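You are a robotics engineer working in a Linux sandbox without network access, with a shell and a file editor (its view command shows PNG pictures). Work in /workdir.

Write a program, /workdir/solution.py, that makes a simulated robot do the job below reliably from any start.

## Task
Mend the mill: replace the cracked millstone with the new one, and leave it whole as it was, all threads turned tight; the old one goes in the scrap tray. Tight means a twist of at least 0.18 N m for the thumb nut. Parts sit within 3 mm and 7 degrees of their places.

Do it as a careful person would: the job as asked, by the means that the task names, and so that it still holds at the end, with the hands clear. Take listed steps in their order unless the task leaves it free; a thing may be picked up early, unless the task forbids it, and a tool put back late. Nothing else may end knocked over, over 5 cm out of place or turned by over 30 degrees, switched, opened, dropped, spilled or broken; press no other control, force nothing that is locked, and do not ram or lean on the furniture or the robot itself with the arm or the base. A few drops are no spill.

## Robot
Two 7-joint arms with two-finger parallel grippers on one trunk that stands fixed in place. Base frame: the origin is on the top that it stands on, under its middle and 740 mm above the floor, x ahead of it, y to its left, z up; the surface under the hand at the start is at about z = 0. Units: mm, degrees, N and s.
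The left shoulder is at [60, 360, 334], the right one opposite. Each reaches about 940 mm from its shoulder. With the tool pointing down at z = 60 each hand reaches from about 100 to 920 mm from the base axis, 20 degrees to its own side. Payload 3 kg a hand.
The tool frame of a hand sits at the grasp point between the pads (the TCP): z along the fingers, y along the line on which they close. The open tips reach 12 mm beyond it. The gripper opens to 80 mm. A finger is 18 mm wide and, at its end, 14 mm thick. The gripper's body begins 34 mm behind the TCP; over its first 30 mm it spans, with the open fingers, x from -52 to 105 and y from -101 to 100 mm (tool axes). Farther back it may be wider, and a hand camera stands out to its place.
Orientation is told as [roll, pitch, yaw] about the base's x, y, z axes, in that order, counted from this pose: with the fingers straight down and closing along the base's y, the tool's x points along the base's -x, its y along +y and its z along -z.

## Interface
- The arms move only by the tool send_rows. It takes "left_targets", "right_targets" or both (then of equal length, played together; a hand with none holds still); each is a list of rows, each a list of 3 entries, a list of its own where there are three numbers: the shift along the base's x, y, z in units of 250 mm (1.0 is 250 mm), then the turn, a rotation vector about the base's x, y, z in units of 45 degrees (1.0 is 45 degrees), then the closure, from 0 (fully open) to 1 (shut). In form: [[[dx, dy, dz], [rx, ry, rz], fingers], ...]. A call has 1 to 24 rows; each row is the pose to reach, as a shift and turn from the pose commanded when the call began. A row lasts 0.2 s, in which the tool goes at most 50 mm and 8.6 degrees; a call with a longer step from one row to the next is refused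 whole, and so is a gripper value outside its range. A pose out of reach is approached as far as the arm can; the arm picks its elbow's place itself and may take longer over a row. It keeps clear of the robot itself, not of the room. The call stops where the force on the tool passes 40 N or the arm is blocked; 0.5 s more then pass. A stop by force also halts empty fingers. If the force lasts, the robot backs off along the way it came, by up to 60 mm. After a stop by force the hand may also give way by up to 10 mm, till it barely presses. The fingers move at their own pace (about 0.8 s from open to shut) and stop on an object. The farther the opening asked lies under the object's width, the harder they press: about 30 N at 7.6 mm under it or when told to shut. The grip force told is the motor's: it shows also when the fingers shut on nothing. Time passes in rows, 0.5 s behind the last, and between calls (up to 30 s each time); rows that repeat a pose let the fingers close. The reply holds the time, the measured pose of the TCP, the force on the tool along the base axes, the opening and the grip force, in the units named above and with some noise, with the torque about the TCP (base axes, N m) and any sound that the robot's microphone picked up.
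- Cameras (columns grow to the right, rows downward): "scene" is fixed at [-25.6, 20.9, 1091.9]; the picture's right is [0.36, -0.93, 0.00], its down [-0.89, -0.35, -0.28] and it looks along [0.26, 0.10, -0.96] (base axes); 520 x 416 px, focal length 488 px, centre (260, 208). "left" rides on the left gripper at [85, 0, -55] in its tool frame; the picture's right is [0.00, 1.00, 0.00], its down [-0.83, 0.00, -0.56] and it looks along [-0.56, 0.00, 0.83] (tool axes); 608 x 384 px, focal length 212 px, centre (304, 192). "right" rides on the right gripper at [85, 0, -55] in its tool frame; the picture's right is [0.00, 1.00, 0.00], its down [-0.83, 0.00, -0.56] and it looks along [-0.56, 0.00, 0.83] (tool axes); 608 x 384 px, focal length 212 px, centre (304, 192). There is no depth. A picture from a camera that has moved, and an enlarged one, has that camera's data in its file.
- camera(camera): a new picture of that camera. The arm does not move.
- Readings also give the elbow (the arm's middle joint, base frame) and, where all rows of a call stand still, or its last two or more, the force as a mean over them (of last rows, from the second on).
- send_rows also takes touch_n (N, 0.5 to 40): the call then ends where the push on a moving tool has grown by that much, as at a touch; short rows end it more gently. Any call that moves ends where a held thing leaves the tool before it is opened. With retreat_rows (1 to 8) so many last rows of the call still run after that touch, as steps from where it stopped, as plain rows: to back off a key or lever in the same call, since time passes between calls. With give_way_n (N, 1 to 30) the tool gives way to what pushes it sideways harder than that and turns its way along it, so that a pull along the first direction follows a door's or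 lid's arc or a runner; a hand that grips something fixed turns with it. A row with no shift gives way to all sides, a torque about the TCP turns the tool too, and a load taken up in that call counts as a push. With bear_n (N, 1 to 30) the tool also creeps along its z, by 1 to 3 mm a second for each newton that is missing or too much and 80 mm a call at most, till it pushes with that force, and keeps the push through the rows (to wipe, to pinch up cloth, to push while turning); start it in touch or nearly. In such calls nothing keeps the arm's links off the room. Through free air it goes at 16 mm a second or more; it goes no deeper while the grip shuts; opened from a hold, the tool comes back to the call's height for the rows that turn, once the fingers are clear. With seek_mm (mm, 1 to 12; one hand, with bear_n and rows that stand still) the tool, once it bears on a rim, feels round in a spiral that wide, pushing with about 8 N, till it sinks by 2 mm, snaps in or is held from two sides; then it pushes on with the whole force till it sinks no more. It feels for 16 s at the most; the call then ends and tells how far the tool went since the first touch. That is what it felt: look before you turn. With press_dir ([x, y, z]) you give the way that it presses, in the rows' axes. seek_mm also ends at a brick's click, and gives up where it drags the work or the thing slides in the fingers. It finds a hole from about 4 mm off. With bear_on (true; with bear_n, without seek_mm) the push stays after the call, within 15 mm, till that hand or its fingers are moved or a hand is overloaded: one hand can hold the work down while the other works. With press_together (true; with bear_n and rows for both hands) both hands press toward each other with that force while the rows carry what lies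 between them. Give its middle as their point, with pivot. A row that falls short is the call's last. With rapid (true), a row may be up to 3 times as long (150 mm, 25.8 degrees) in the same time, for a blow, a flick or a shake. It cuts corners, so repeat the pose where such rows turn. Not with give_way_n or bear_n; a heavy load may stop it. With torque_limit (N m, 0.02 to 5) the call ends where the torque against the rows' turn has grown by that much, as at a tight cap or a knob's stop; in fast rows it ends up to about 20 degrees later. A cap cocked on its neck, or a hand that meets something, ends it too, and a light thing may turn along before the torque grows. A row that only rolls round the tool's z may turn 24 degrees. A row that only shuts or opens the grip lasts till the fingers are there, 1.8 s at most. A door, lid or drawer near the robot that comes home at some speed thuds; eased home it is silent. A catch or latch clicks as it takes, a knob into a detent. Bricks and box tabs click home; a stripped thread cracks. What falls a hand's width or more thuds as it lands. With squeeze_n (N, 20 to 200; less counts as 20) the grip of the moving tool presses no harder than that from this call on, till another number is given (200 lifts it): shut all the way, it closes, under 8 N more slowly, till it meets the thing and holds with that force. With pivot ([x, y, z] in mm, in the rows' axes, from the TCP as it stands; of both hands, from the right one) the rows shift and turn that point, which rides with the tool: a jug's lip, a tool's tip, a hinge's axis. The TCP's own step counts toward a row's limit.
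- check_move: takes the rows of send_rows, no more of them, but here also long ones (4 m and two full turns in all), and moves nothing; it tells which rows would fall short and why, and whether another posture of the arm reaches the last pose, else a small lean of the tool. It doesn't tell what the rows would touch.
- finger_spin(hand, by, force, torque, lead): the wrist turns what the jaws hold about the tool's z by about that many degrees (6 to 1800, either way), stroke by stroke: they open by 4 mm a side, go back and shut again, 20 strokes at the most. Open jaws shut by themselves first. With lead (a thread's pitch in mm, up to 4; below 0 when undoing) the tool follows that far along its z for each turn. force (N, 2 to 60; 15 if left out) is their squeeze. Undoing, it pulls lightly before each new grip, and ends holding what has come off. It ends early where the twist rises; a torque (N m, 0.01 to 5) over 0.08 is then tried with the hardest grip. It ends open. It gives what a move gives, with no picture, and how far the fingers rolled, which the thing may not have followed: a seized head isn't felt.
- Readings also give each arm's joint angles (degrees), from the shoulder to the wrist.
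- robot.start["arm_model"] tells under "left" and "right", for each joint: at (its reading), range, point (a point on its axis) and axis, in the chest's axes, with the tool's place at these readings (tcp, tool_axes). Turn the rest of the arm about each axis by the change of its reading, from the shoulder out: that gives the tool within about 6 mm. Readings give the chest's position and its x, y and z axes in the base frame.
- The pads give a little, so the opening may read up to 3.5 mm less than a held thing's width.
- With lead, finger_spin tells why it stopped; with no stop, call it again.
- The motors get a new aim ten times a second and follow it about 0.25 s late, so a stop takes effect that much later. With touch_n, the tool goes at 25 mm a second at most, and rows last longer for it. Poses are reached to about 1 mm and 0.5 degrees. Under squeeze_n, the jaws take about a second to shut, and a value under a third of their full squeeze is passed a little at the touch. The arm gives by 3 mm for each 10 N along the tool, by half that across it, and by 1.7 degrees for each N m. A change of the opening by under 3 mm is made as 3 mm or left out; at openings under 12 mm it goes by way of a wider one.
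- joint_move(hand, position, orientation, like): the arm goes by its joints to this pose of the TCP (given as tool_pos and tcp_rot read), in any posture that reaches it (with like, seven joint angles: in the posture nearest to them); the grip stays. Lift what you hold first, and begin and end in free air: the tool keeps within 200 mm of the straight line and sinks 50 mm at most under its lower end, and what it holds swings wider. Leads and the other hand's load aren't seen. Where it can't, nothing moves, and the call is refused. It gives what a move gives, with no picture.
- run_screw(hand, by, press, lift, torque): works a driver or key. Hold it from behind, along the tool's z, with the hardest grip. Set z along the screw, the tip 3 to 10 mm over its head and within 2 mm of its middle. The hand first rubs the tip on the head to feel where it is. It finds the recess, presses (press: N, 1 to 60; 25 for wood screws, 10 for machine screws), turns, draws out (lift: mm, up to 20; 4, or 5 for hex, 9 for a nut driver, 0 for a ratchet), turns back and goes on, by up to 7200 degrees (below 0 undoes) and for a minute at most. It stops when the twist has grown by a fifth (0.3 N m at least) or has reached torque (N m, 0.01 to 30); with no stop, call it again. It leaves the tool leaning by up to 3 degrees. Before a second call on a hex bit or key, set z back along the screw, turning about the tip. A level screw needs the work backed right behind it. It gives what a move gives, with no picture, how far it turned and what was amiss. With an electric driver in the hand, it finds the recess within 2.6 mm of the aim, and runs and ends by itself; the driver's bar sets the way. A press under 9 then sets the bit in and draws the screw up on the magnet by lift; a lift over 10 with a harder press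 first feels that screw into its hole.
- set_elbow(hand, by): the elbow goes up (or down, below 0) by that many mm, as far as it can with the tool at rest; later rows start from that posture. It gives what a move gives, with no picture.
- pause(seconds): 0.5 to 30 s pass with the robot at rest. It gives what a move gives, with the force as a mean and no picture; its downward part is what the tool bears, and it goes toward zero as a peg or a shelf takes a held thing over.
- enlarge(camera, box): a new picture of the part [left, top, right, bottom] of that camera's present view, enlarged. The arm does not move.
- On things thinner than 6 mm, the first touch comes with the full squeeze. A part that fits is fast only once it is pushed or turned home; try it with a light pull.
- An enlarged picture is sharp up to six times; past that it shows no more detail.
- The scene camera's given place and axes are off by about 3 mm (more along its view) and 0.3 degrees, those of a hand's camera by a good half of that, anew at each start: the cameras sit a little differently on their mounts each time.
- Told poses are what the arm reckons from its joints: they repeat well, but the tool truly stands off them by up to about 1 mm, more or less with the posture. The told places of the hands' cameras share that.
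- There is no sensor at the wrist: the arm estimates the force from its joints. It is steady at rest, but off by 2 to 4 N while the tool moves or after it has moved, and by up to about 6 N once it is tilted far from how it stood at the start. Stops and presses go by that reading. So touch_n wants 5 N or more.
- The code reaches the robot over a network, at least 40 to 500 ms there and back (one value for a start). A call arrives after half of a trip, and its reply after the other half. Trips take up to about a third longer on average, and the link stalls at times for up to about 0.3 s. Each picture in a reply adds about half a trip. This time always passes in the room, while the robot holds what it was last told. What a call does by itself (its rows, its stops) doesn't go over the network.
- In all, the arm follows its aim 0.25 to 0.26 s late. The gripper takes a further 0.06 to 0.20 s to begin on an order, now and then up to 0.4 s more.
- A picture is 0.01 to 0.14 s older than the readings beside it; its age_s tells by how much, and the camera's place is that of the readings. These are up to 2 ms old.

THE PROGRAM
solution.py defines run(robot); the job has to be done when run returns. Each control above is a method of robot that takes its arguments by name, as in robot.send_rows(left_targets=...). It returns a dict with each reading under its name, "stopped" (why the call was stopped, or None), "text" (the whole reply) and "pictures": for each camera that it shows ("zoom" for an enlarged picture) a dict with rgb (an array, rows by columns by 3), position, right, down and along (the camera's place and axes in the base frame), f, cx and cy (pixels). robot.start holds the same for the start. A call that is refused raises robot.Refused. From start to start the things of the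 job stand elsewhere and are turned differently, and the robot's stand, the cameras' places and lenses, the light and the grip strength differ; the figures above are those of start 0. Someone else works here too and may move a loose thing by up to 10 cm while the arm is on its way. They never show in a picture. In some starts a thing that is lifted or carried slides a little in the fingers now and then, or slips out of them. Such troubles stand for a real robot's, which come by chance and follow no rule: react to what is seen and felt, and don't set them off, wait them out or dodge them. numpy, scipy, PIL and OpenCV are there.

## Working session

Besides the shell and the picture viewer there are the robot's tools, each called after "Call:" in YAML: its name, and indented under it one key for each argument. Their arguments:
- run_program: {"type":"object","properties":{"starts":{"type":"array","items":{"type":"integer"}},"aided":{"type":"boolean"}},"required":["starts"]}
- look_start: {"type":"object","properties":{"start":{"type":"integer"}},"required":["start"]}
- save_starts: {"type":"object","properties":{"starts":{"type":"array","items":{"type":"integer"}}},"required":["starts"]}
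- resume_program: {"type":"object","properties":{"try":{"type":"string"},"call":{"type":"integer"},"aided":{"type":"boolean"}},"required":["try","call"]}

Start 0 reads:
time: 0.0
left_tool_pos: [401.5, 377.9, 446.4]
left_tcp_rot: [0.0, 0.0, 0.1]
left_contact_force: [0.0, 0.0, 0.0]
left_moment: [0.0, 0.0, 0.0]
left_width: 80.0
left_grip_force: 0.1
left_joint angles: [1.8, -39.8, -3.5, 138.4, -2.3, 81.3, -0.5]
left_elbow: [-78.8, 368.8, 629.8]
right_tool_pos: [558.5, -38.6, 373.5]
right_tcp_rot: [0.0, 0.0, 0.0]
right_contact_force: [0.0, 0.0, 0.0]
right_moment: [0.0, 0.0, 0.0]
right_width: 80.0
right_grip_force: 0.0
right_joint angles: [27.9, 6.3, 5.2, 104.5, -0.6, 69.2, 33.2]
right_elbow: [160.0, -298.8, 639.0]
chest position: [0.1, -0.0, 334.2]
chest axes: [[1.0, 0.0004, 0.0], [-0.0004, 1.0, 0.0], [0.0, 0.0, 1.0]]
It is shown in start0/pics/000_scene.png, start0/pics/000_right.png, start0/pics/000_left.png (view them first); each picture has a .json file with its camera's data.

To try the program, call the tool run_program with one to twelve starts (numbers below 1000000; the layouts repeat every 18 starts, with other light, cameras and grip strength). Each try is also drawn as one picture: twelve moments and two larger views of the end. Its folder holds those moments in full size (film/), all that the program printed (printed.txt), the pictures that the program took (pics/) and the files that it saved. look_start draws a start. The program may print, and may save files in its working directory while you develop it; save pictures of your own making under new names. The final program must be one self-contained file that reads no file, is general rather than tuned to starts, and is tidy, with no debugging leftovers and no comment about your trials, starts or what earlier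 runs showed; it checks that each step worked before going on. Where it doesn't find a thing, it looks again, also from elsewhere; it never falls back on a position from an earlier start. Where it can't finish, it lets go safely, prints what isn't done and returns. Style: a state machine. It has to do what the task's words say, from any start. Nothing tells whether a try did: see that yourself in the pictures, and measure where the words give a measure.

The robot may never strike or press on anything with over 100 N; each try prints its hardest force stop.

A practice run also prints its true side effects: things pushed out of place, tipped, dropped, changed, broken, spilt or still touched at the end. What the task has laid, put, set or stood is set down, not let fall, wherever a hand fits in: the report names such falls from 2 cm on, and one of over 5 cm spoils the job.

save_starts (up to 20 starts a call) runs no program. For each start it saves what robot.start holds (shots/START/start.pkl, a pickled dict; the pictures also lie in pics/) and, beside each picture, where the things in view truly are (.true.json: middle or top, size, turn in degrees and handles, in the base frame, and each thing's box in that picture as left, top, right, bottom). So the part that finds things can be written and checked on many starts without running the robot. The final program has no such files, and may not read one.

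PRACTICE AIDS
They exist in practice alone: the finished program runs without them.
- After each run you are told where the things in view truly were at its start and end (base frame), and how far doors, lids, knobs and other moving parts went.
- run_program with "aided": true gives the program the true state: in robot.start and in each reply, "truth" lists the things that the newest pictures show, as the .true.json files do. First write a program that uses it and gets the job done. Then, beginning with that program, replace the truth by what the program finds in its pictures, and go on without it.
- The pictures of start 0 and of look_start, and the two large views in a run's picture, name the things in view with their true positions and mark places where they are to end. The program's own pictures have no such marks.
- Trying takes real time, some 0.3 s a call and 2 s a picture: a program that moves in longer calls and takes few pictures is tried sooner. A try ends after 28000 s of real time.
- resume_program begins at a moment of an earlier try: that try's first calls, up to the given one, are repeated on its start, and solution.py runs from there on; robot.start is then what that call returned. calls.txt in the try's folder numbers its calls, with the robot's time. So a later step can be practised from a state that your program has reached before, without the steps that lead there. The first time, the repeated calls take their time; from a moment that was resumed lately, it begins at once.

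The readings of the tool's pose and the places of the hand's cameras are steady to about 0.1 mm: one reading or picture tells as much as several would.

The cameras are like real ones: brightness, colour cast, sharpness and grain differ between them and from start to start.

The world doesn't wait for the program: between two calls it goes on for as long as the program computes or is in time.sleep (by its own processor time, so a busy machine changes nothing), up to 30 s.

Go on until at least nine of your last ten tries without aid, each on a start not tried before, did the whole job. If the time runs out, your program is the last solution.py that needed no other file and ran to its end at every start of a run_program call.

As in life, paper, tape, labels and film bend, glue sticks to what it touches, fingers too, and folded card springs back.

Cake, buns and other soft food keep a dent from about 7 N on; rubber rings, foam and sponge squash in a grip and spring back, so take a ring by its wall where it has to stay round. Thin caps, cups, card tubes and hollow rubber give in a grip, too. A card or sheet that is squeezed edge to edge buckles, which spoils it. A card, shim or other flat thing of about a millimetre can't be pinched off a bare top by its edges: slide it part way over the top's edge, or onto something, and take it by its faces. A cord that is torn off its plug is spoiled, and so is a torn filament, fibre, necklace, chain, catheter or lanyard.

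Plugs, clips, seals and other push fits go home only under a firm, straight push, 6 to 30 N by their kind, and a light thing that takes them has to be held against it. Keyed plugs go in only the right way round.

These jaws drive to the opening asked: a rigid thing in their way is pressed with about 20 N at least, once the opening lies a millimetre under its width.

```bash
cd /workdir; ls -laR . | head -50; cat start0/pics/*.json; nproc; free -g; python3 -V
```

```text
.:
total 16
drwxr-xr-x  4 agent agent 4096 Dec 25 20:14 .
drwxr-xr-x 22 root  root  4096 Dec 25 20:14 ..
drwxr-xr-x  2 agent agent 4096 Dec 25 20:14 pics
drwxr-xr-x  3 agent agent 4096 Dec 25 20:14 start0

./pics:
total 8
drwxr-xr-x 2 agent agent 4096 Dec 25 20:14 .
drwxr-xr-x 4 agent agent 4096 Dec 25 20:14 ..

./start0:
total 12
drwxr-xr-x 3 agent agent 4096 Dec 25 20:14 .
drwxr-xr-x 4 agent agent 4096 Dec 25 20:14 ..
drwxr-xr-x 2 agent agent 4096 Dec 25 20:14 pics

./start0/pics:
total 928
drwxr-xr-x 2 agent agent   4096 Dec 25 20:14 .
drwxr-xr-x 3 agent agent   4096 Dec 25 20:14 ..
-rw-r--r-- 1 agent agent    191 Jan  1  1970 000_left.json
-rw-r--r-- 1 agent agent 346766 Jan  1  1970 000_left.png
-rw-r--r-- 1 agent agent    192 Jan  1  1970 000_right.json
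-rw-r--r-- 1 agent agent 225525 Jan  1  1970 000_right.png
-rw-r--r-- 1 agent agent    195 Jan  1  1970 000_scene.json
-rw-r--r-- 1 agent agent 351078 Jan  1  1970 000_scene.png
{"position": [315.9, 376.3, 502.4], "right": [-0.0018, 1.0, 0.0009], "down": [0.8265, 0.001, 0.5629], "along": [0.5629, 0.0018, -0.8265], "f": 211.9, "cx": 304.0, "cy": 192.0, "age_s": 0.119}{"position": [473.1, -39.1, 427.4], "right": [-0.0008, 1.0, 0.0006], "down": [0.8265, 0.0004, 0.5629], "along": [0.5629, 0.0009, -0.8265], "f": 211.9, "cx": 304.0, "cy": 192.0, "age_s": 0.119}{"position": [-25.6, 20.9, 1091.9], "right": [0.3646, -0.9312, 0.0], "down": [-0.8945, -0.3502, -0.2779], "along": [0.2588, 0.1013, -0.9606], "f": 488.2, "cx": 260.0, "cy": 208.0, "age_s": 0.124}2
               total        used        free      shared  buff/cache   available
Mem:               3           0           3           0           0           3
Swap:              0           0           0
Python 3.13.15
```

View /workdir/start0/pics/000_scene.png

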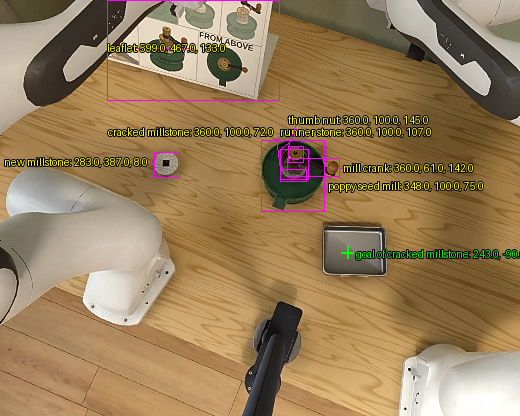

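View /workdir/start0/pics/000_right.png

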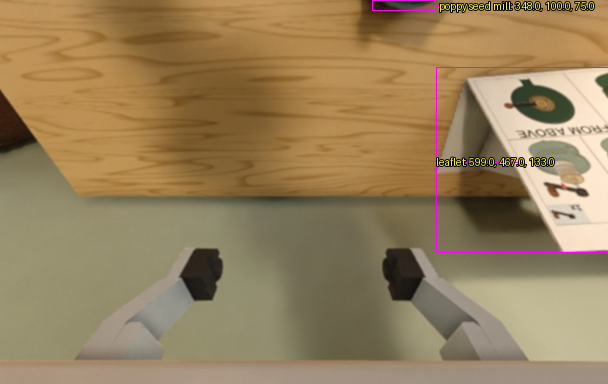

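View /workdir/start0/pics/000_left.png

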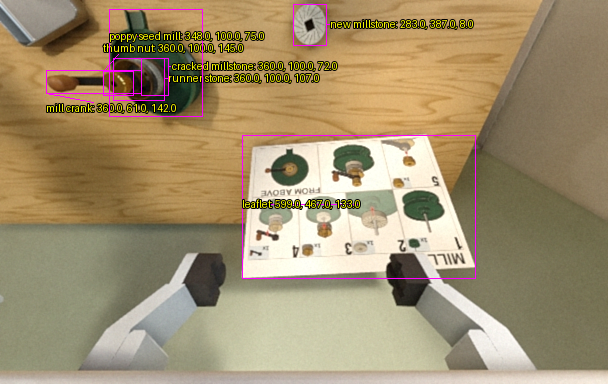

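Call:
save_starts:
  starts: [0,1,2,3,4,5,6,7,8,9,10,11,12,13,14,15,16,17]

```text
shots/0: start.pkl, pics/000_scene.true.json, pics/000_right.true.json, pics/000_left.true.json
shots/1: start.pkl, pics/000_scene.true.json, pics/000_right.true.json, pics/000_left.true.json
shots/2: start.pkl, pics/000_scene.true.json, pics/000_right.true.json, pics/000_left.true.json
shots/3: start.pkl, pics/000_scene.true.json, pics/000_right.true.json, pics/000_left.true.json
shots/4: start.pkl, pics/000_scene.true.json, pics/000_right.true.json, pics/000_left.true.json
shots/5: start.pkl, pics/000_scene.true.json, pics/000_right.true.json, pics/000_left.true.json
shots/6: start.pkl, pics/000_scene.true.json, pics/000_right.true.json, pics/000_left.true.json
shots/7: start.pkl, pics/000_scene.true.json, pics/000_right.true.json, pics/000_left.true.json
shots/8: start.pkl, pics/000_scene.true.json, pics/000_right.true.json, pics/000_left.true.json
shots/9: start.pkl, pics/000_scene.true.json, pics/000_right.true.json, pics/000_left.true.json
shots/10: start.pkl, pics/000_scene.true.json, pics/000_right.true.json, pics/000_left.true.json
shots/11: start.pkl, pics/000_scene.true.json, pics/000_right.true.json, pics/000_left.true.json
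shots/12: start.pkl, pics/000_scene.true.json, pics/000_right.true.json, pics/000_left.true.json
shots/13: start.pkl, pics/000_scene.true.json, pics/000_right.true.json, pics/000_left.true.json
shots/14: start.pkl, pics/000_scene.true.json, pics/000_right.true.json, pics/000_left.true.json
shots/15: start.pkl, pics/000_scene.true.json, pics/000_right.true.json, pics/000_left.true.json
shots/16: start.pkl, pics/000_scene.true.json, pics/000_right.true.json, pics/000_left.true.json
shots/17: start.pkl, pics/000_scene.true.json, pics/000_right.true.json, pics/000_left.true.json
```

```bash
cd /workdir; ls shots/0 shots/0/pics; cat shots/0/pics/000_scene.true.json; echo; python3 -c "
import pickle
d=pickle.load(open('shots/0/start.pkl','rb'))
for k,v in d.items():
    if k=='pictures':
        for c,p in v.items(): print(c,{a:(b if a!='rgb' else b.shape) for a,b in p.items()})
    else: print(k,repr(v))
"
```

```text
shots/0:
pics
start.pkl

shots/0/pics:
000_left.json
000_left.png
000_left.true.json
000_right.json
000_right.png
000_right.true.json
000_scene.json
000_scene.png
000_scene.true.json
{"time_s": 0.0, "things": [{"name": "new millstone", "centre": [283.0, 387.0, 8.0], "size": [58.0, 58.0, 16.0], "yaw": 24.0, "tilt": 0, "foot_top_z": [0.0, 16.0], "box": [154, 152, 179, 177]}, {"name": "runner stone", "centre": [360.0, 100.0, 107.0], "size": [58.0, 58.0, 53.0], "yaw": -90.0, "tilt": 0, "foot_top_z": [80.0, 133.0], "box": [280, 149, 308, 179]}, {"name": "mill crank", "centre": [360.0, 61.0, 142.0], "size": [108.0, 30.0, 44.0], "yaw": -90.0, "tilt": 0, "foot_top_z": [120.0, 164.0], "box": [287, 158, 339, 176]}, {"name": "thumb nut", "centre": [360.0, 100.0, 145.0], "size": [30.0, 30.0, 22.0], "yaw": -90.0, "tilt": 0, "foot_top_z": [134.0, 156.0], "box": [288, 146, 303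, 162]}, {"name": "cracked millstone", "centre": [360.0, 100.0, 72.0], "size": [58.0, 58.0, 16.0], "yaw": -90.0, "tilt": 0, "foot_top_z": [64.0, 80.0], "box": [280, 169, 306, 181]}, {"name": "scrap tray", "top": [243.0, -90.0, 4.0], "size": [134.0, 104.0], "yaw": -70.0}, {"name": "leaflet", "centre": [599.0, 467.0, 133.0], "size": [420.0, 193.0, 265.0], "yaw": -86.0, "tilt": 0, "foot_top_z": [0.0, 265.0], "box": [107, 0, 279, 100]}, {"name": "poppy seed mill", "centre": [348.0, 100.0, 75.0], "size": [142.0, 166.0, 150.0], "yaw": -90.0, "tilt": 0, "foot_top_z": [0.0, 150.0], "box": [261, 140, 324, 211]}]}
stopped None
text 'time: 0.0\nleft_tool_pos: [401.5, 377.9, 446.4]\nleft_tcp_rot: [0.0, 0.0, 0.1]\nleft_contact_force: [0.0, 0.0, 0.0]\nleft_moment: [0.0, 0.0, 0.0]\nleft_width: 80.0\nleft_grip_force: 0.1\nleft_joint angles: [1.8, -39.8, -3.5, 138.4, -2.3, 81.3, -0.5]\nleft_elbow: [-78.8, 368.8, 629.8]\nright_tool_pos: [558.5, -38.6, 373.5]\nright_tcp_rot: [0.0, 0.0, 0.0]\nright_contact_force: [0.0, 0.0, 0.0]\nright_moment: [0.0, 0.0, 0.0]\nright_width: 80.0\nright_grip_force: 0.0\nright_joint angles: [27.9, 6.3, 5.2, 104.5, -0.6, 69.2, 33.2]\nright_elbow: [160.0, -298.8, 639.0]\nchest position: [0.1, -0.0, 334.2]\nchest axes: [[1.0, 0.0004, 0.0], [-0.0004, 1.0, 0.0], [0.0, 0.0, 1.0]]'
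time 0.0
left_tool_pos [401.5, 377.9, 446.4]
left_tcp_rot [0.0, 0.0, 0.1]
left_contact_force [0.0, 0.0, 0.0]
left_moment [0.0, 0.0, 0.0]
left_width 80.0
left_grip_force 0.1
left_joint angles [1.8, -39.8, -3.5, 138.4, -2.3, 81.3, -0.5]
left_elbow [-78.8, 368.8, 629.8]
right_tool_pos [558.5, -38.6, 373.5]
right_tcp_rot [0.0, 0.0, 0.0]
right_contact_force [0.0, 0.0, 0.0]
right_moment [0.0, 0.0, 0.0]
right_width 80.0
right_grip_force 0.0
right_joint angles [27.9, 6.3, 5.2, 104.5, -0.6, 69.2, 33.2]
right_elbow [160.0, -298.8, 639.0]
chest position [0.1, -0.0, 334.2]
chest axes [[1.0, 0.0004, 0.0], [-0.0004, 1.0, 0.0], [0.0, 0.0, 1.0]]
scene {'position': array([ -25.6,   20.9, 1091.9]), 'right': array([ 0.3646, -0.9312,  0.    ]), 'down': array([-0.8945, -0.3502, -0.2779]), 'along': array([ 0.2588,  0.1013, -0.9606]), 'f': 488.2, 'cx': 260.0, 'cy': 208.0, 'age_s': 0.124, 'rgb': (416, 520, 3)}
right {'position': array([473.1, -39.1, 427.4]), 'right': array([-8.e-04,  1.e+00,  6.e-04]), 'down': array([8.265e-01, 4.000e-04, 5.629e-01]), 'along': array([ 0.5629,  0.0009, -0.8265]), 'f': 211.9, 'cx': 304.0, 'cy': 192.0, 'age_s': 0.119, 'rgb': (384, 608, 3)}
left {'position': array([315.9, 376.3, 502.4]), 'right': array([-1.8e-03,  1.0e+00,  9.0e-04]), 'down': array([0.8265, 0.001 , 0.5629]), 'along': array([ 0.5629,  0.0018, -0.8265]), 'f': 211.9, 'cx': 304.0, 'cy': 192.0, 'age_s': 0.119, 'rgb': (384, 608, 3)}
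arm_model {'left': {'at': [1.78, -39.76, -3.52, 138.35, -2.29, 81.32, -0.53], 'range': [[-164.0, 164.0], [-99.0, 99.0], [-164.0, 164.0], [6.0, 174.0], [-164.0, 164.0], [-33.0, 179.0], [-209.0, 119.0]], 'point': [[60.0, 360.0, 0.0], [60.0, 360.0, 0.0], [-142.0, 366.3, 243.0], [-78.6, 369.4, 295.6], [313.4, 376.6, 319.4], [313.4, 376.6, 319.4], [401.5, 377.6, 212.5]], 'axis': [[0.0, 0.0, -1.0], [0.031, 0.9995, 0.0], [0.6393, -0.0198, -0.7687], [-0.0162, 0.9991, -0.0392], [-0.9886, -0.0101, 0.1502], [-0.0102, 1.0, 0.0003], [-0.0007, -0.0003, 1.0]], 'slides': [False, False, False, False, False, False, False], 'tcp': [401.5, 377.6, 112.5], 'tool_axes': [[-1.0, -0.0009, -0.0007], [-0.0009, 1.0, 0.0003], [0.0007, 0.0003, -1.0]]}, 'right': {'at': [27.87, 6.3, 5.17, 104.46, -0.64, 69.23, 33.24], 'range': [[-164.0, 164.0], [-99.0, 99.0], [-164.0, 164.0], [6.0, 174.0], [-164.0, 164.0], [-33.0, 179.0], [-209.0, 119.0]], 'point': [[60.0, -360.0, 0.0], [60.0, -360.0, 0.0], [90.7, -343.8, 314.1], [159.4, -299.0, 305.1], [484.7, -87.0, 246.3], [484.7, -87.0, 246.3], [558.4, -38.7, 139.4]], 'axis': [[0.0, 0.0, 1.0], [-0.4675, 0.884, 0.0], [0.0971, 0.0513, 0.994], [-0.5448, 0.8385, 0.0099], [0.7823, 0.5125, -0.354], [-0.5481, 0.8364, -0.0005], [0.0007, -0.0001, -1.0]], 'slides': [False, False, False, False, False, False, False], 'tcp': [558.5, -38.7, 39.4], 'tool_axes': [[-1.0, -0.0001, -0.0007], [-0.0001, 1.0, -0.0001], [0.0007, -0.0001, -1.0]]}}
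```

```bash
cd /workdir; cat > tab.py <<'E'
import json,pickle,sys,numpy as np,cv2
for s in range(18):
    t=json.load(open(f'shots/{s}/pics/000_scene.true.json'))
    d=pickle.load(open(f'shots/{s}/start.pkl','rb'))
    print('--',s,d['left_tool_pos'],d['left_tcp_rot'],d['right_tool_pos'],d['right_tcp_rot'],d['pictures']['scene']['position'],d['pictures']['scene']['f'],d['chest position'])
    for th in t['things']:
        print('   ',th['name'],th.get('centre',th.get('top')),th['size'],th['yaw'],th.get('foot_top_z'))
ims=[cv2.imread(f'shots/{s}/pics/000_scene.png') for s in range(18)]
for k in range(2):
    cv2.imwrite(f'm{k}.png',np.vstack([np.hstack(ims[k*9+i*3:k*9+i*3+3]) for i in range(3)]))
E
python3 tab.py
```

```text
-- 0 [401.5, 377.9, 446.4] [0.0, 0.0, 0.1] [558.5, -38.6, 373.5] [0.0, 0.0, 0.0] [ -25.6   20.9 1091.9] 488.2 [0.1, -0.0, 334.2]
    new millstone [283.0, 387.0, 8.0] [58.0, 58.0, 16.0] 24.0 [0.0, 16.0]
    runner stone [360.0, 100.0, 107.0] [58.0, 58.0, 53.0] -90.0 [80.0, 133.0]
    mill crank [360.0, 61.0, 142.0] [108.0, 30.0, 44.0] -90.0 [120.0, 164.0]
    thumb nut [360.0, 100.0, 145.0] [30.0, 30.0, 22.0] -90.0 [134.0, 156.0]
    cracked millstone [360.0, 100.0, 72.0] [58.0, 58.0, 16.0] -90.0 [64.0, 80.0]
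    scrap tray [243.0, -90.0, 4.0] [134.0, 104.0] -70.0 None
    leaflet [599.0, 467.0, 133.0] [420.0, 193.0, 265.0] -86.0 [0.0, 265.0]
    poppy seed mill [348.0, 100.0, 75.0] [142.0, 166.0, 150.0] -90.0 [0.0, 150.0]
-- 1 [403.6, 384.7, 402.8] [0.0, 0.0, 0.1] [556.4, 59.2, 359.4] [0.0, 0.0, 0.1] [ 82.4 848.8 694. ] 499.2 [0.2, -0.1, 334.1]
    new millstone [275.0, 295.0, 8.0] [58.0, 58.0, 16.0] -44.0 [0.0, 16.0]
    runner stone [260.0, 150.0, 107.0] [58.0, 58.0, 53.0] -90.0 [80.0, 133.0]
    mill crank [260.0, 111.0, 142.0] [108.0, 30.0, 44.0] -90.0 [120.0, 164.0]
    thumb nut [260.0, 150.0, 145.0] [30.0, 30.0, 22.0] -90.0 [134.0, 156.0]
    cracked millstone [260.0, 150.0, 72.0] [58.0, 58.0, 16.0] -90.0 [64.0, 80.0]
    scrap tray [259.0, -119.0, 4.0] [134.0, 104.0] -90.0 None
    leaflet [547.0, 327.0, 133.0] [420.0, 193.0, 265.0] -91.0 [0.0, 265.0]
-- 2 [396.1, 468.4, 410.5] [0.0, 0.0, 0.3] [484.8, -19.4, 441.9] [0.0, 0.0, 0.0] [  72.7  134.3 1128.2] 528.2 [0.0, 0.2, 334.0]
    new millstone [349.0, 362.0, 8.0] [58.0, 58.0, 16.0] -109.0 [0.0, 16.0]
    runner stone [310.0, 150.0, 107.0] [58.0, 58.0, 53.0] -90.0 [80.0, 133.0]
    mill crank [310.0, 111.0, 142.0] [108.0, 30.0, 44.0] -90.0 [120.0, 164.0]
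    thumb nut [310.0, 150.0, 145.0] [30.0, 30.0, 22.0] -90.0 [134.0, 156.0]
    cracked millstone [310.0, 150.0, 72.0] [58.0, 58.0, 16.0] -90.0 [64.0, 80.0]
    scrap tray [156.0, -96.0, 4.0] [134.0, 104.0] -104.0 None
    leaflet [575.0, 378.0, 133.0] [420.0, 193.0, 265.0] -79.0 [0.0, 265.0]
-- 3 [589.4, 360.4, 434.1] [0.0, 0.0, 0.0] [555.4, -144.6, 377.7] [0.0, 0.0, 0.0] [-480.8 -271.5  945.9] 571.5 [-0.1, 0.0, 334.1]
    new millstone [436.0, 79.0, 8.0] [58.0, 58.0, 16.0] -119.0 [0.0, 16.0]
    runner stone [325.0, 99.0, 107.0] [58.0, 58.0, 53.0] -135.0 [80.0, 133.0]
    mill crank [298.0, 71.0, 142.0] [108.0, 30.0, 44.0] -135.0 [120.0, 164.0]
    thumb nut [325.0, 99.0, 145.0] [30.0, 30.0, 22.0] -135.0 [134.0, 156.0]
    cracked millstone [325.0, 99.0, 72.0] [58.0, 58.0, 16.0] -135.0 [64.0, 80.0]
    scrap tray [251.0, -70.0, 4.0] [134.0, 104.0] -147.0 None
    leaflet [672.0, 251.0, 133.0] [420.0, 193.0, 265.0] -122.0 [0.0, 265.0]
-- 4 [506.5, 139.6, 435.8] [0.0, 0.0, 0.0] [497.1, -264.4, 385.4] [0.0, 0.0, 0.0] [ -83.7   26.1 1092.6] 571.5 [0.0, 0.1, 334.1]
    new millstone [289.0, 137.0, 8.0] [58.0, 58.0, 16.0] -145.0 [0.0, 16.0]
    runner stone [360.0, 0.0, 107.0] [58.0, 58.0, 53.0] -90.0 [80.0, 133.0]
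    mill crank [360.0, -39.0, 142.0] [108.0, 30.0, 44.0] -90.0 [120.0, 164.0]
    thumb nut [360.0, 0.0, 145.0] [30.0, 30.0, 22.0] -90.0 [134.0, 156.0]
    cracked millstone [360.0, 0.0, 72.0] [58.0, 58.0, 16.0] -90.0 [64.0, 80.0]
    scrap tray [437.0, -177.0, 4.0] [134.0, 104.0] -108.0 None
    scrap tray [437.0, -177.0, 15.0] [140.0, 110.0, 30.0] -108.0 [0.0, 30.0]
    leaflet [492.0, 354.0, 133.0] [420.0, 193.0, 265.0] -78.0 [0.0, 265.0]
-- 5 [561.7, 248.8, 350.5] [0.0, 0.1, 0.1] [539.8, -211.3, 380.0] [0.0, 0.0, 0.0] [  -3.6  -10.8 1086.4] 571.5 [0.0, -0.1, 334.0]
    new millstone [291.0, 219.0, 8.0] [58.0, 58.0, 16.0] -81.0 [0.0, 16.0]
    runner stone [360.0, 0.0, 107.0] [58.0, 58.0, 53.0] -90.0 [80.0, 133.0]
    mill crank [360.0, -39.0, 142.0] [108.0, 30.0, 44.0] -90.0 [120.0, 164.0]
    thumb nut [360.0, 0.0, 145.0] [30.0, 30.0, 22.0] -90.0 [134.0, 156.0]
    cracked millstone [360.0, 0.0, 72.0] [58.0, 58.0, 16.0] -90.0 [64.0, 80.0]
    scrap tray [374.0, -234.0, 4.0] [134.0, 104.0] -72.0 None
    leaflet [570.0, 282.0, 133.0] [420.0, 193.0, 265.0] -93.0 [0.0, 265.0]
    scrap tray [374.0, -234.0, 15.0] [140.0, 110.0, 30.0] -72.0 [0.0, 30.0]
    poppy seed mill [348.0, 0.0, 75.0] [142.0, 166.0, 150.0] -90.0 [0.0, 150.0]
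-- 6 [462.5, 487.1, 356.6] [0.0, 0.0, 0.0] [480.5, 67.6, 447.2] [0.1, 0.0, 0.1] [-135.4 -353.5  870.1] 465.9 [0.0, -0.1, 334.1]
    new millstone [285.0, 279.0, 8.0] [58.0, 58.0, 16.0] -176.0 [0.0, 16.0]
    runner stone [210.0, 200.0, 107.0] [58.0, 58.0, 53.0] -90.0 [80.0, 133.0]
    mill crank [210.0, 161.0, 142.0] [108.0, 30.0, 44.0] -90.0 [120.0, 164.0]
    thumb nut [210.0, 200.0, 145.0] [30.0, 30.0, 22.0] -90.0 [134.0, 156.0]
    cracked millstone [210.0, 200.0, 72.0] [58.0, 58.0, 16.0] -90.0 [64.0, 80.0]
    scrap tray [272.0, -111.0, 4.0] [134.0, 104.0] -104.0 None
    leaflet [498.0, 404.0, 133.0] [420.0, 193.0, 265.0] -92.0 [0.0, 265.0]
-- 7 [472.9, 319.0, 395.2] [0.0, 0.0, 0.0] [648.8, -197.7, 359.2] [0.0, 0.0, -0.2] [-10.3 828.4 683.2] 569.3 [-0.1, -0.1, 333.9]
    new millstone [381.0, 185.0, 8.0] [58.0, 58.0, 16.0] -22.0 [0.0, 16.0]
    runner stone [310.0, 50.0, 107.0] [58.0, 58.0, 53.0] -90.0 [80.0, 133.0]
    mill crank [310.0, 11.0, 142.0] [108.0, 30.0, 44.0] -90.0 [120.0, 164.0]
    thumb nut [310.0, 50.0, 145.0] [30.0, 30.0, 22.0] -90.0 [134.0, 156.0]
    cracked millstone [310.0, 50.0, 72.0] [58.0, 58.0, 16.0] -90.0 [64.0, 80.0]
    scrap tray [268.0, -128.0, 4.0] [134.0, 104.0] -116.0 None
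    leaflet [574.0, 289.0, 133.0] [420.0, 193.0, 265.0] -93.0 [0.0, 265.0]
-- 8 [429.3, 516.8, 368.9] [0.0, 0.0, 0.0] [483.6, 34.3, 369.7] [0.0, -0.1, 0.1] [ -26.7 1131.3  722.6] 476.7 [-0.1, -0.1, 334.0]
    new millstone [158.0, 193.0, 8.0] [58.0, 58.0, 16.0] 56.0 [0.0, 16.0]
    runner stone [260.0, 200.0, 107.0] [58.0, 58.0, 53.0] -90.0 [80.0, 133.0]
    mill crank [260.0, 161.0, 142.0] [108.0, 30.0, 44.0] -90.0 [120.0, 164.0]
    thumb nut [260.0, 200.0, 145.0] [30.0, 30.0, 22.0] -90.0 [134.0, 156.0]
    cracked millstone [260.0, 200.0, 72.0] [58.0, 58.0, 16.0] -90.0 [64.0, 80.0]
    scrap tray [353.0, -88.0, 4.0] [134.0, 104.0] -77.0 None
    leaflet [471.0, 583.0, 133.0] [420.0, 193.0, 265.0] -95.0 [0.0, 265.0]
    scrap tray [353.0, -88.0, 15.0] [140.0, 110.0, 30.0] -77.0 [0.0, 30.0]
    poppy seed mill [248.0, 200.0, 75.0] [142.0, 166.0, 150.0] -90.0 [0.0, 150.0]
-- 9 [585.3, 214.7, 358.6] [0.0, 0.0, 0.0] [592.1, -295.9, 420.7] [0.0, 0.0, 0.0] [-745.3 -573.3 1463.1] 571.5 [-0.0, -0.1, 334.1]
    new millstone [279.0, 247.0, 8.0] [58.0, 58.0, 16.0] 121.0 [0.0, 16.0]
    runner stone [360.0, 0.0, 107.0] [58.0, 58.0, 53.0] -90.0 [80.0, 133.0]
    mill crank [360.0, -39.0, 142.0] [108.0, 30.0, 44.0] -90.0 [120.0, 164.0]
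    thumb nut [360.0, 0.0, 145.0] [30.0, 30.0, 22.0] -90.0 [134.0, 156.0]
    cracked millstone [360.0, 0.0, 72.0] [58.0, 58.0, 16.0] -90.0 [64.0, 80.0]
    leaflet [547.0, 363.0, 133.0] [420.0, 193.0, 265.0] -108.0 [0.0, 265.0]
-- 10 [462.9, 280.5, 349.8] [0.0, 0.1, 0.0] [464.9, -138.9, 341.6] [0.0, 0.0, 0.0] [453.4 796.7 857.4] 484.8 [0.1, -0.1, 334.2]
    new millstone [453.0, 109.0, 8.0] [58.0, 58.0, 16.0] 54.0 [0.0, 16.0]
    runner stone [325.0, 99.0, 107.0] [58.0, 58.0, 53.0] -135.0 [80.0, 133.0]
    mill crank [298.0, 71.0, 142.0] [108.0, 30.0, 44.0] -135.0 [120.0, 164.0]
    thumb nut [325.0, 99.0, 145.0] [30.0, 30.0, 22.0] -135.0 [134.0, 156.0]
    cracked millstone [325.0, 99.0, 72.0] [58.0, 58.0, 16.0] -135.0 [64.0, 80.0]
    scrap tray [164.0, -135.0, 4.0] [134.0, 104.0] -173.0 None
    poppy seed mill [317.0, 108.0, 75.0] [142.0, 166.0, 150.0] -135.0 [0.0, 150.0]
    leaflet [726.0, 86.0, 133.0] [420.0, 193.0, 265.0] -139.0 [0.0, 265.0]
    scrap tray [164.0, -135.0, 15.0] [140.0, 110.0, 30.0] -173.0 [0.0, 30.0]
-- 11 [664.7, 156.3, 377.8] [0.0, 0.0, 0.1] [339.4, -359.5, 376.9] [-0.1, 0.1, 0.2] [648.5 885.3 597.6] 468.8 [0.0, 0.0, 334.1]
    new millstone [184.0, 103.0, 8.0] [58.0, 58.0, 16.0] -18.0 [0.0, 16.0]
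    runner stone [219.0, -7.0, 107.0] [58.0, 58.0, 53.0] -135.0 [80.0, 133.0]
    mill crank [192.0, -35.0, 142.0] [108.0, 30.0, 44.0] -135.0 [120.0, 164.0]
    thumb nut [219.0, -7.0, 145.0] [30.0, 30.0, 22.0] -135.0 [134.0, 156.0]
    cracked millstone [219.0, -7.0, 72.0] [58.0, 58.0, 16.0] -135.0 [64.0, 80.0]
    leaflet [605.0, 151.0, 133.0] [420.0, 193.0, 265.0] -136.0 [0.0, 265.0]
-- 12 [541.0, 240.7, 345.7] [0.0, 0.0, 0.0] [507.0, -216.2, 392.5] [0.0, 0.0, 0.0] [ -78.2  129.4 1110.3] 455.6 [0.1, -0.0, 334.0]
    new millstone [206.0, 210.0, 8.0] [58.0, 58.0, 16.0] -46.0 [0.0, 16.0]
    runner stone [310.0, 50.0, 107.0] [58.0, 58.0, 53.0] -90.0 [80.0, 133.0]
    mill crank [310.0, 11.0, 142.0] [108.0, 30.0, 44.0] -90.0 [120.0, 164.0]
    thumb nut [310.0, 50.0, 145.0] [30.0, 30.0, 22.0] -90.0 [134.0, 156.0]
    cracked millstone [310.0, 50.0, 72.0] [58.0, 58.0, 16.0] -90.0 [64.0, 80.0]
    scrap tray [361.0, -248.0, 4.0] [134.0, 104.0] -99.0 None
    leaflet [560.0, 278.0, 133.0] [420.0, 193.0, 265.0] -102.0 [0.0, 265.0]
    scrap tray [361.0, -248.0, 15.0] [140.0, 110.0, 30.0] -99.0 [0.0, 30.0]
    poppy seed mill [298.0, 50.0, 75.0] [142.0, 166.0, 150.0] -90.0 [0.0, 150.0]
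-- 13 [496.7, 286.6, 343.5] [0.0, 0.0, 0.0] [516.1, -183.7, 442.5] [-0.1, 0.0, 0.0] [-591.9  263.8 1068.8] 571.5 [-0.1, 0.0, 333.9]
    new millstone [279.0, 191.0, 8.0] [58.0, 58.0, 16.0] -56.0 [0.0, 16.0]
    runner stone [255.0, 28.0, 107.0] [58.0, 58.0, 53.0] -135.0 [80.0, 133.0]
    mill crank [227.0, 1.0, 142.0] [108.0, 30.0, 44.0] -135.0 [120.0, 164.0]
    thumb nut [255.0, 28.0, 145.0] [30.0, 30.0, 22.0] -135.0 [134.0, 156.0]
    cracked millstone [255.0, 28.0, 72.0] [58.0, 58.0, 16.0] -135.0 [64.0, 80.0]
    scrap tray [101.0, -99.0, 4.0] [134.0, 104.0] -107.0 None
    leaflet [596.0, 25.0, 133.0] [420.0, 193.0, 265.0] -149.0 [0.0, 265.0]
-- 14 [411.5, 556.2, 449.1] [0.0, 0.0, 0.0] [478.9, 73.7, 416.4] [0.0, 0.0, 0.2] [-93.5 725.4 935.6] 571.5 [-0.1, -0.1, 333.9]
    new millstone [303.0, 411.0, 8.0] [58.0, 58.0, 16.0] -108.0 [0.0, 16.0]
    runner stone [260.0, 150.0, 107.0] [58.0, 58.0, 53.0] -90.0 [80.0, 133.0]
    mill crank [260.0, 111.0, 142.0] [108.0, 30.0, 44.0] -90.0 [120.0, 164.0]
    thumb nut [260.0, 150.0, 145.0] [30.0, 30.0, 22.0] -90.0 [134.0, 156.0]
    cracked millstone [260.0, 150.0, 72.0] [58.0, 58.0, 16.0] -90.0 [64.0, 80.0]
    leaflet [501.0, 503.0, 133.0] [420.0, 193.0, 265.0] -90.0 [0.0, 265.0]
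-- 15 [495.0, 445.6, 425.4] [0.0, 0.0, 0.0] [558.1, -41.9, 358.4] [0.0, 0.0, 0.0] [-32.  970.2 715.7] 461.3 [0.2, -0.1, 334.1]
    new millstone [218.0, 188.0, 8.0] [58.0, 58.0, 16.0] -90.0 [0.0, 16.0]
    runner stone [310.0, 150.0, 107.0] [58.0, 58.0, 53.0] -90.0 [80.0, 133.0]
    mill crank [310.0, 111.0, 142.0] [108.0, 30.0, 44.0] -90.0 [120.0, 164.0]
    thumb nut [310.0, 150.0, 145.0] [30.0, 30.0, 22.0] -90.0 [134.0, 156.0]
    cracked millstone [310.0, 150.0, 72.0] [58.0, 58.0, 16.0] -90.0 [64.0, 80.0]
    leaflet [440.0, 484.0, 133.0] [420.0, 193.0, 265.0] -105.0 [0.0, 265.0]
-- 16 [471.6, 463.9, 403.7] [0.0, -0.1, 0.0] [479.7, -72.1, 388.7] [0.0, 0.0, 0.0] [ -49.5  141.8 1126.6] 571.5 [0.1, -0.2, 334.1]
    new millstone [347.0, 50.0, 8.0] [58.0, 58.0, 16.0] -95.0 [0.0, 16.0]
    runner stone [310.0, 150.0, 107.0] [58.0, 58.0, 53.0] -90.0 [80.0, 133.0]
    mill crank [310.0, 111.0, 142.0] [108.0, 30.0, 44.0] -90.0 [120.0, 164.0]
    thumb nut [310.0, 150.0, 145.0] [30.0, 30.0, 22.0] -90.0 [134.0, 156.0]
    cracked millstone [310.0, 150.0, 72.0] [58.0, 58.0, 16.0] -90.0 [64.0, 80.0]
    scrap tray [201.0, -86.0, 4.0] [134.0, 104.0] -92.0 None
    leaflet [545.0, 448.0, 133.0] [420.0, 193.0, 265.0] -94.0 [0.0, 265.0]
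-- 17 [437.0, 346.5, 366.6] [-0.1, 0.1, -0.2] [604.0, -157.1, 372.2] [0.0, 0.0, 0.0] [-41.5 893.9 692.8] 477.7 [0.1, 0.1, 334.1]
    new millstone [259.0, 240.0, 8.0] [58.0, 58.0, 16.0] 120.0 [0.0, 16.0]
    runner stone [360.0, 100.0, 107.0] [58.0, 58.0, 53.0] -90.0 [80.0, 133.0]
    mill crank [360.0, 61.0, 142.0] [108.0, 30.0, 44.0] -90.0 [120.0, 164.0]
    thumb nut [360.0, 100.0, 145.0] [30.0, 30.0, 22.0] -90.0 [134.0, 156.0]
    cracked millstone [360.0, 100.0, 72.0] [58.0, 58.0, 16.0] -90.0 [64.0, 80.0]
    leaflet [509.0, 436.0, 133.0] [420.0, 193.0, 265.0] -82.0 [0.0, 265.0]
    poppy seed mill [348.0, 100.0, 75.0] [142.0, 166.0, 150.0] -90.0 [0.0, 150.0]
```

View /workdir/m0.png

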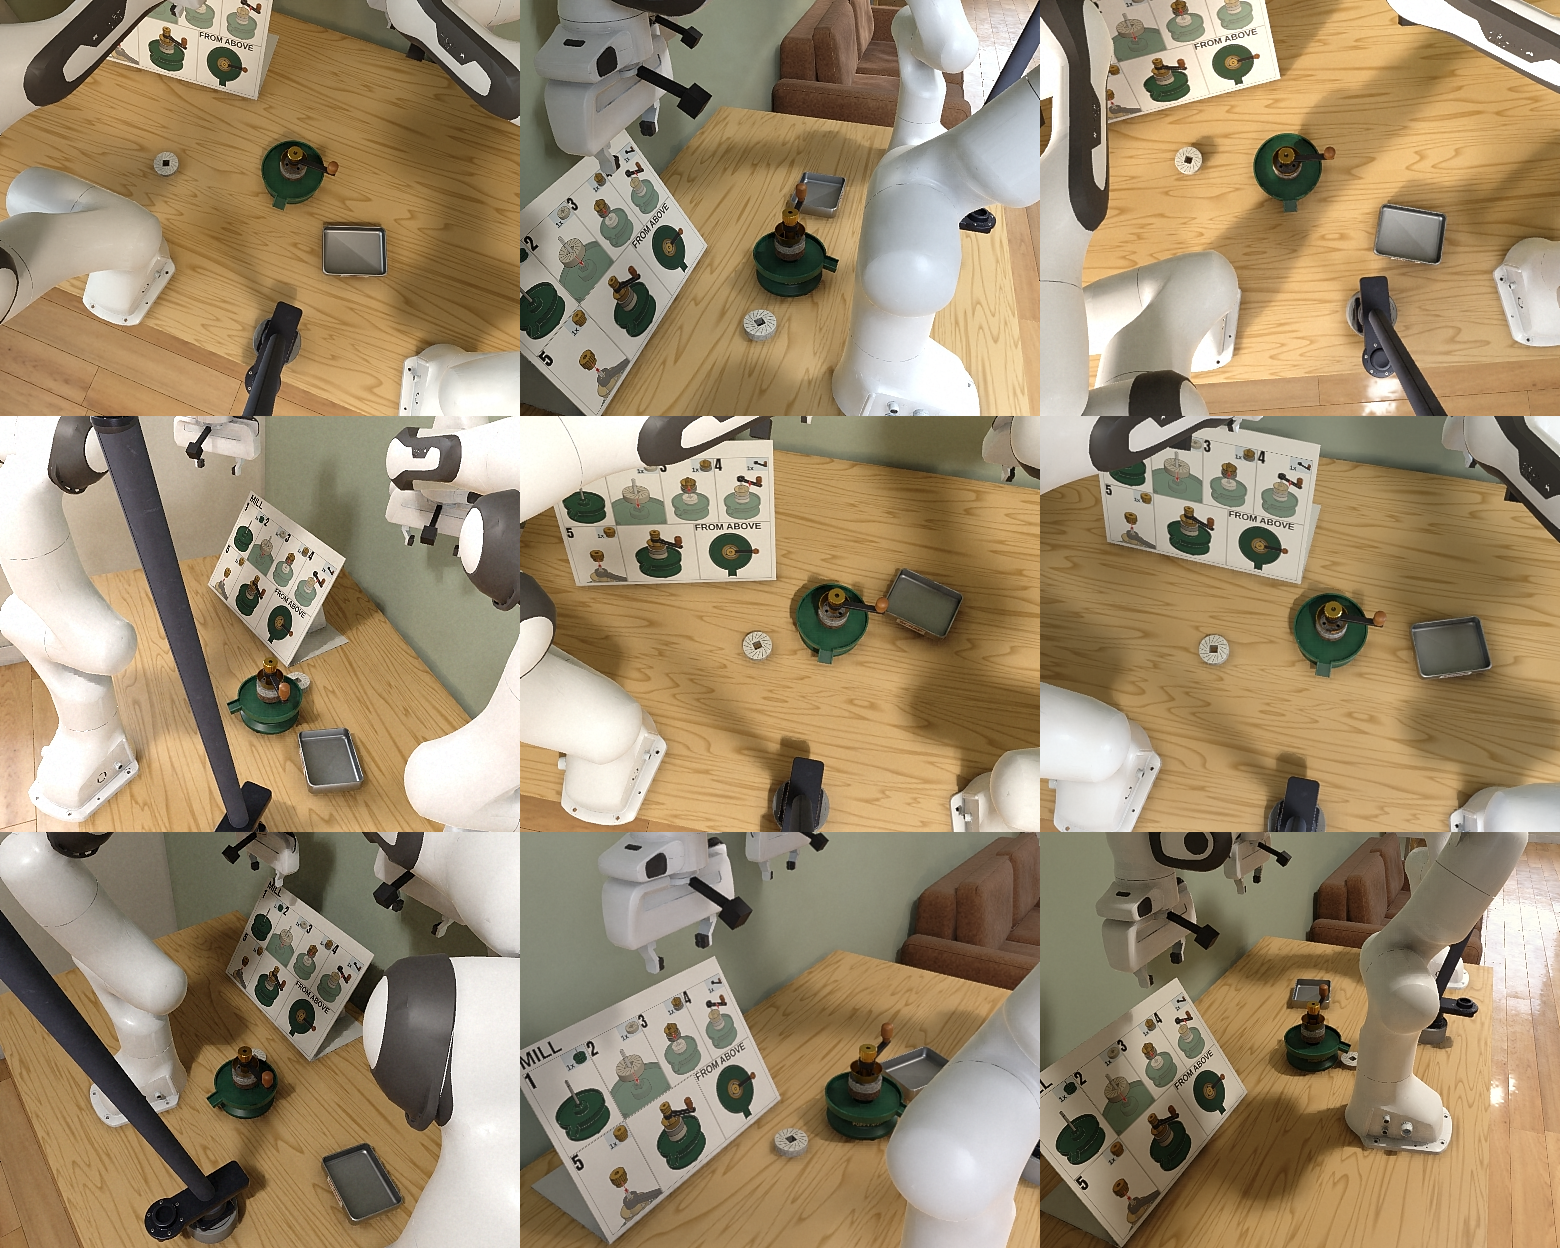

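View /workdir/m1.png

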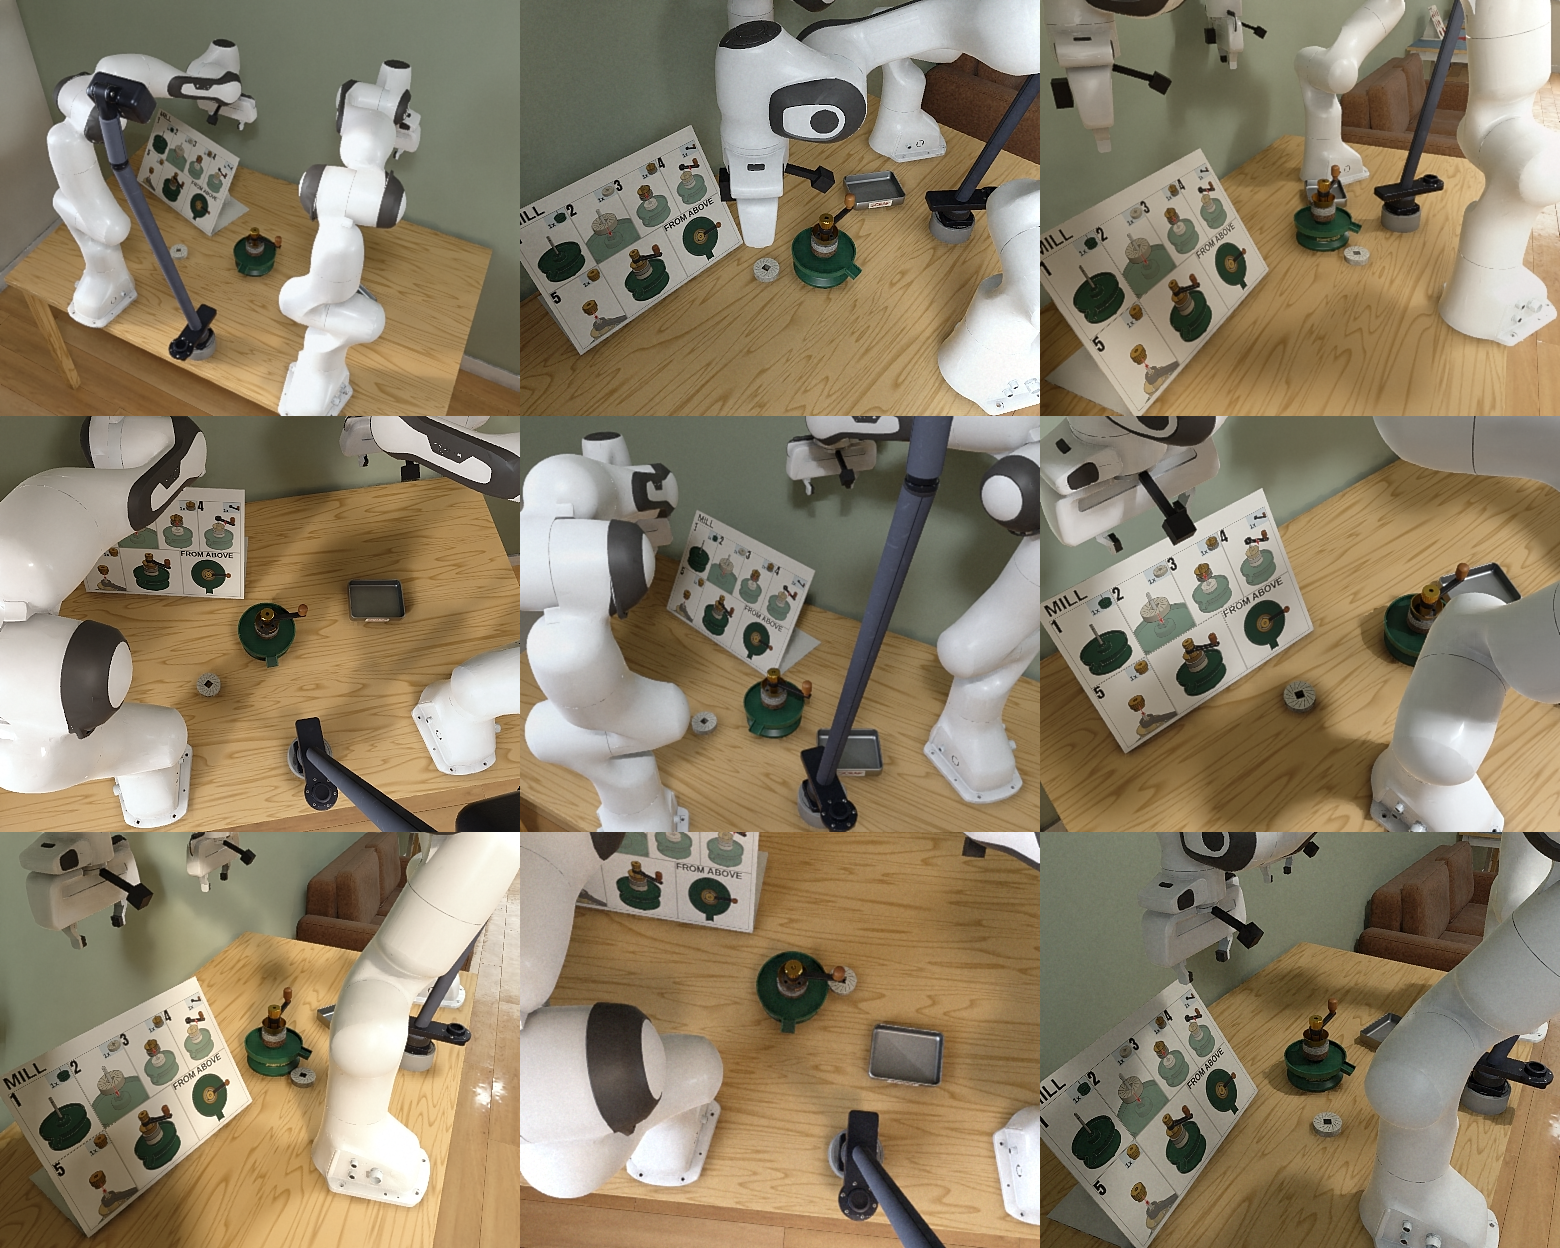

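```bash
mkdir -p /workdir/dev; cd /workdir; cat > dev/base.py <<'E'
import numpy as np, cv2, math
from scipy.spatial.transform import Rotation as Rot
R0=np.diag([-1.,1.,-1.])
def rpy2R(r): return Rot.from_euler('xyz',r,degrees=True).as_matrix()
class Arm:
    def __init__(s,robot,hand):
        s.r=robot; s.h=hand; s.last=robot.start
        s.p=np.array(robot.start[hand+'_tool_pos'],float); s.R=rpy2R(robot.start[hand+'_tcp_rot']); s.g=0.0
    def upd(s,rep):
        s.last=rep; return rep
    def meas(s): return np.array(s.last[s.h+'_tool_pos'],float), rpy2R(s.last[s.h+'_tcp_rot'])
    def go(s,p=None,rpy=None,g=None,step=45,rstep=8,hold=0,**kw):
        p=s.p if p is None else np.array(p,float); R=s.R if rpy is None else rpy2R(rpy)
        if g is not None: s.g=g
        while True:
            d=p-s.p; rv=Rot.from_matrix(R@s.R.T).as_rotvec(degrees=True)
            n=max(1,math.ceil(np.linalg.norm(d)/step),math.ceil(np.linalg.norm(rv)/rstep))
            m=min(n,24-hold)
            rows=[[list(d*(i/n)/250),list(rv*(i/n)/45),s.g] for i in range(1,m+1)]
            rows+= [rows[-1]]*hold
            rep=s.upd(s.r.send_rows(**{s.h+'_targets':rows},**kw))
            if rep['stopped']:
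                print('STOP',rep['stopped']); s.p,s.R=s.meas(); return rep
            s.p=s.p+d*m/n; s.R=Rot.from_rotvec(rv*m/n,degrees=True).as_matrix()@s.R
            if m==n: return rep
def T(rep,name):
    for t in rep['truth']:
        if t['name']==name: return t
E
cat dev/base.py > solution.py; cat >> solution.py <<'E'
def run(robot):
    print(robot.start['truth'])
    L=Arm(robot,'left')
    robot.enlarge(camera='left',box=[240,130,480,280])
    rep=L.go([400,440,330],[0,-30,0])
    print(rep['text']); print(rep.keys(), rep['pictures'].keys())
    robot.camera(camera='left')
    for b in ([100,20,320,160],[290,20,510,160],[100,130,320,270],[290,130,510,270]):
        robot.enlarge(camera='left',box=b)
    rep=L.go([400,100,330],[0,0,0])
    rep=L.go([360,100,230],[0,0,0])
    robot.camera(camera='left')
    robot.enlarge(camera='left',box=[204,60,404,220])
    rep=L.go([290,100,150],[0,-20,0])
    robot.camera(camera='left')
    robot.enlarge(camera='left',box=[184,60,424,260])
    print(rep['text'])
    rep=L.go([290,100,250],[0,0,0])
    rep=L.go([300,387,120],[0,0,0])
    robot.camera(camera='left')
    robot.enlarge(camera='left',box=[244,80,364,200])
E
```

```text
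(no output)
```

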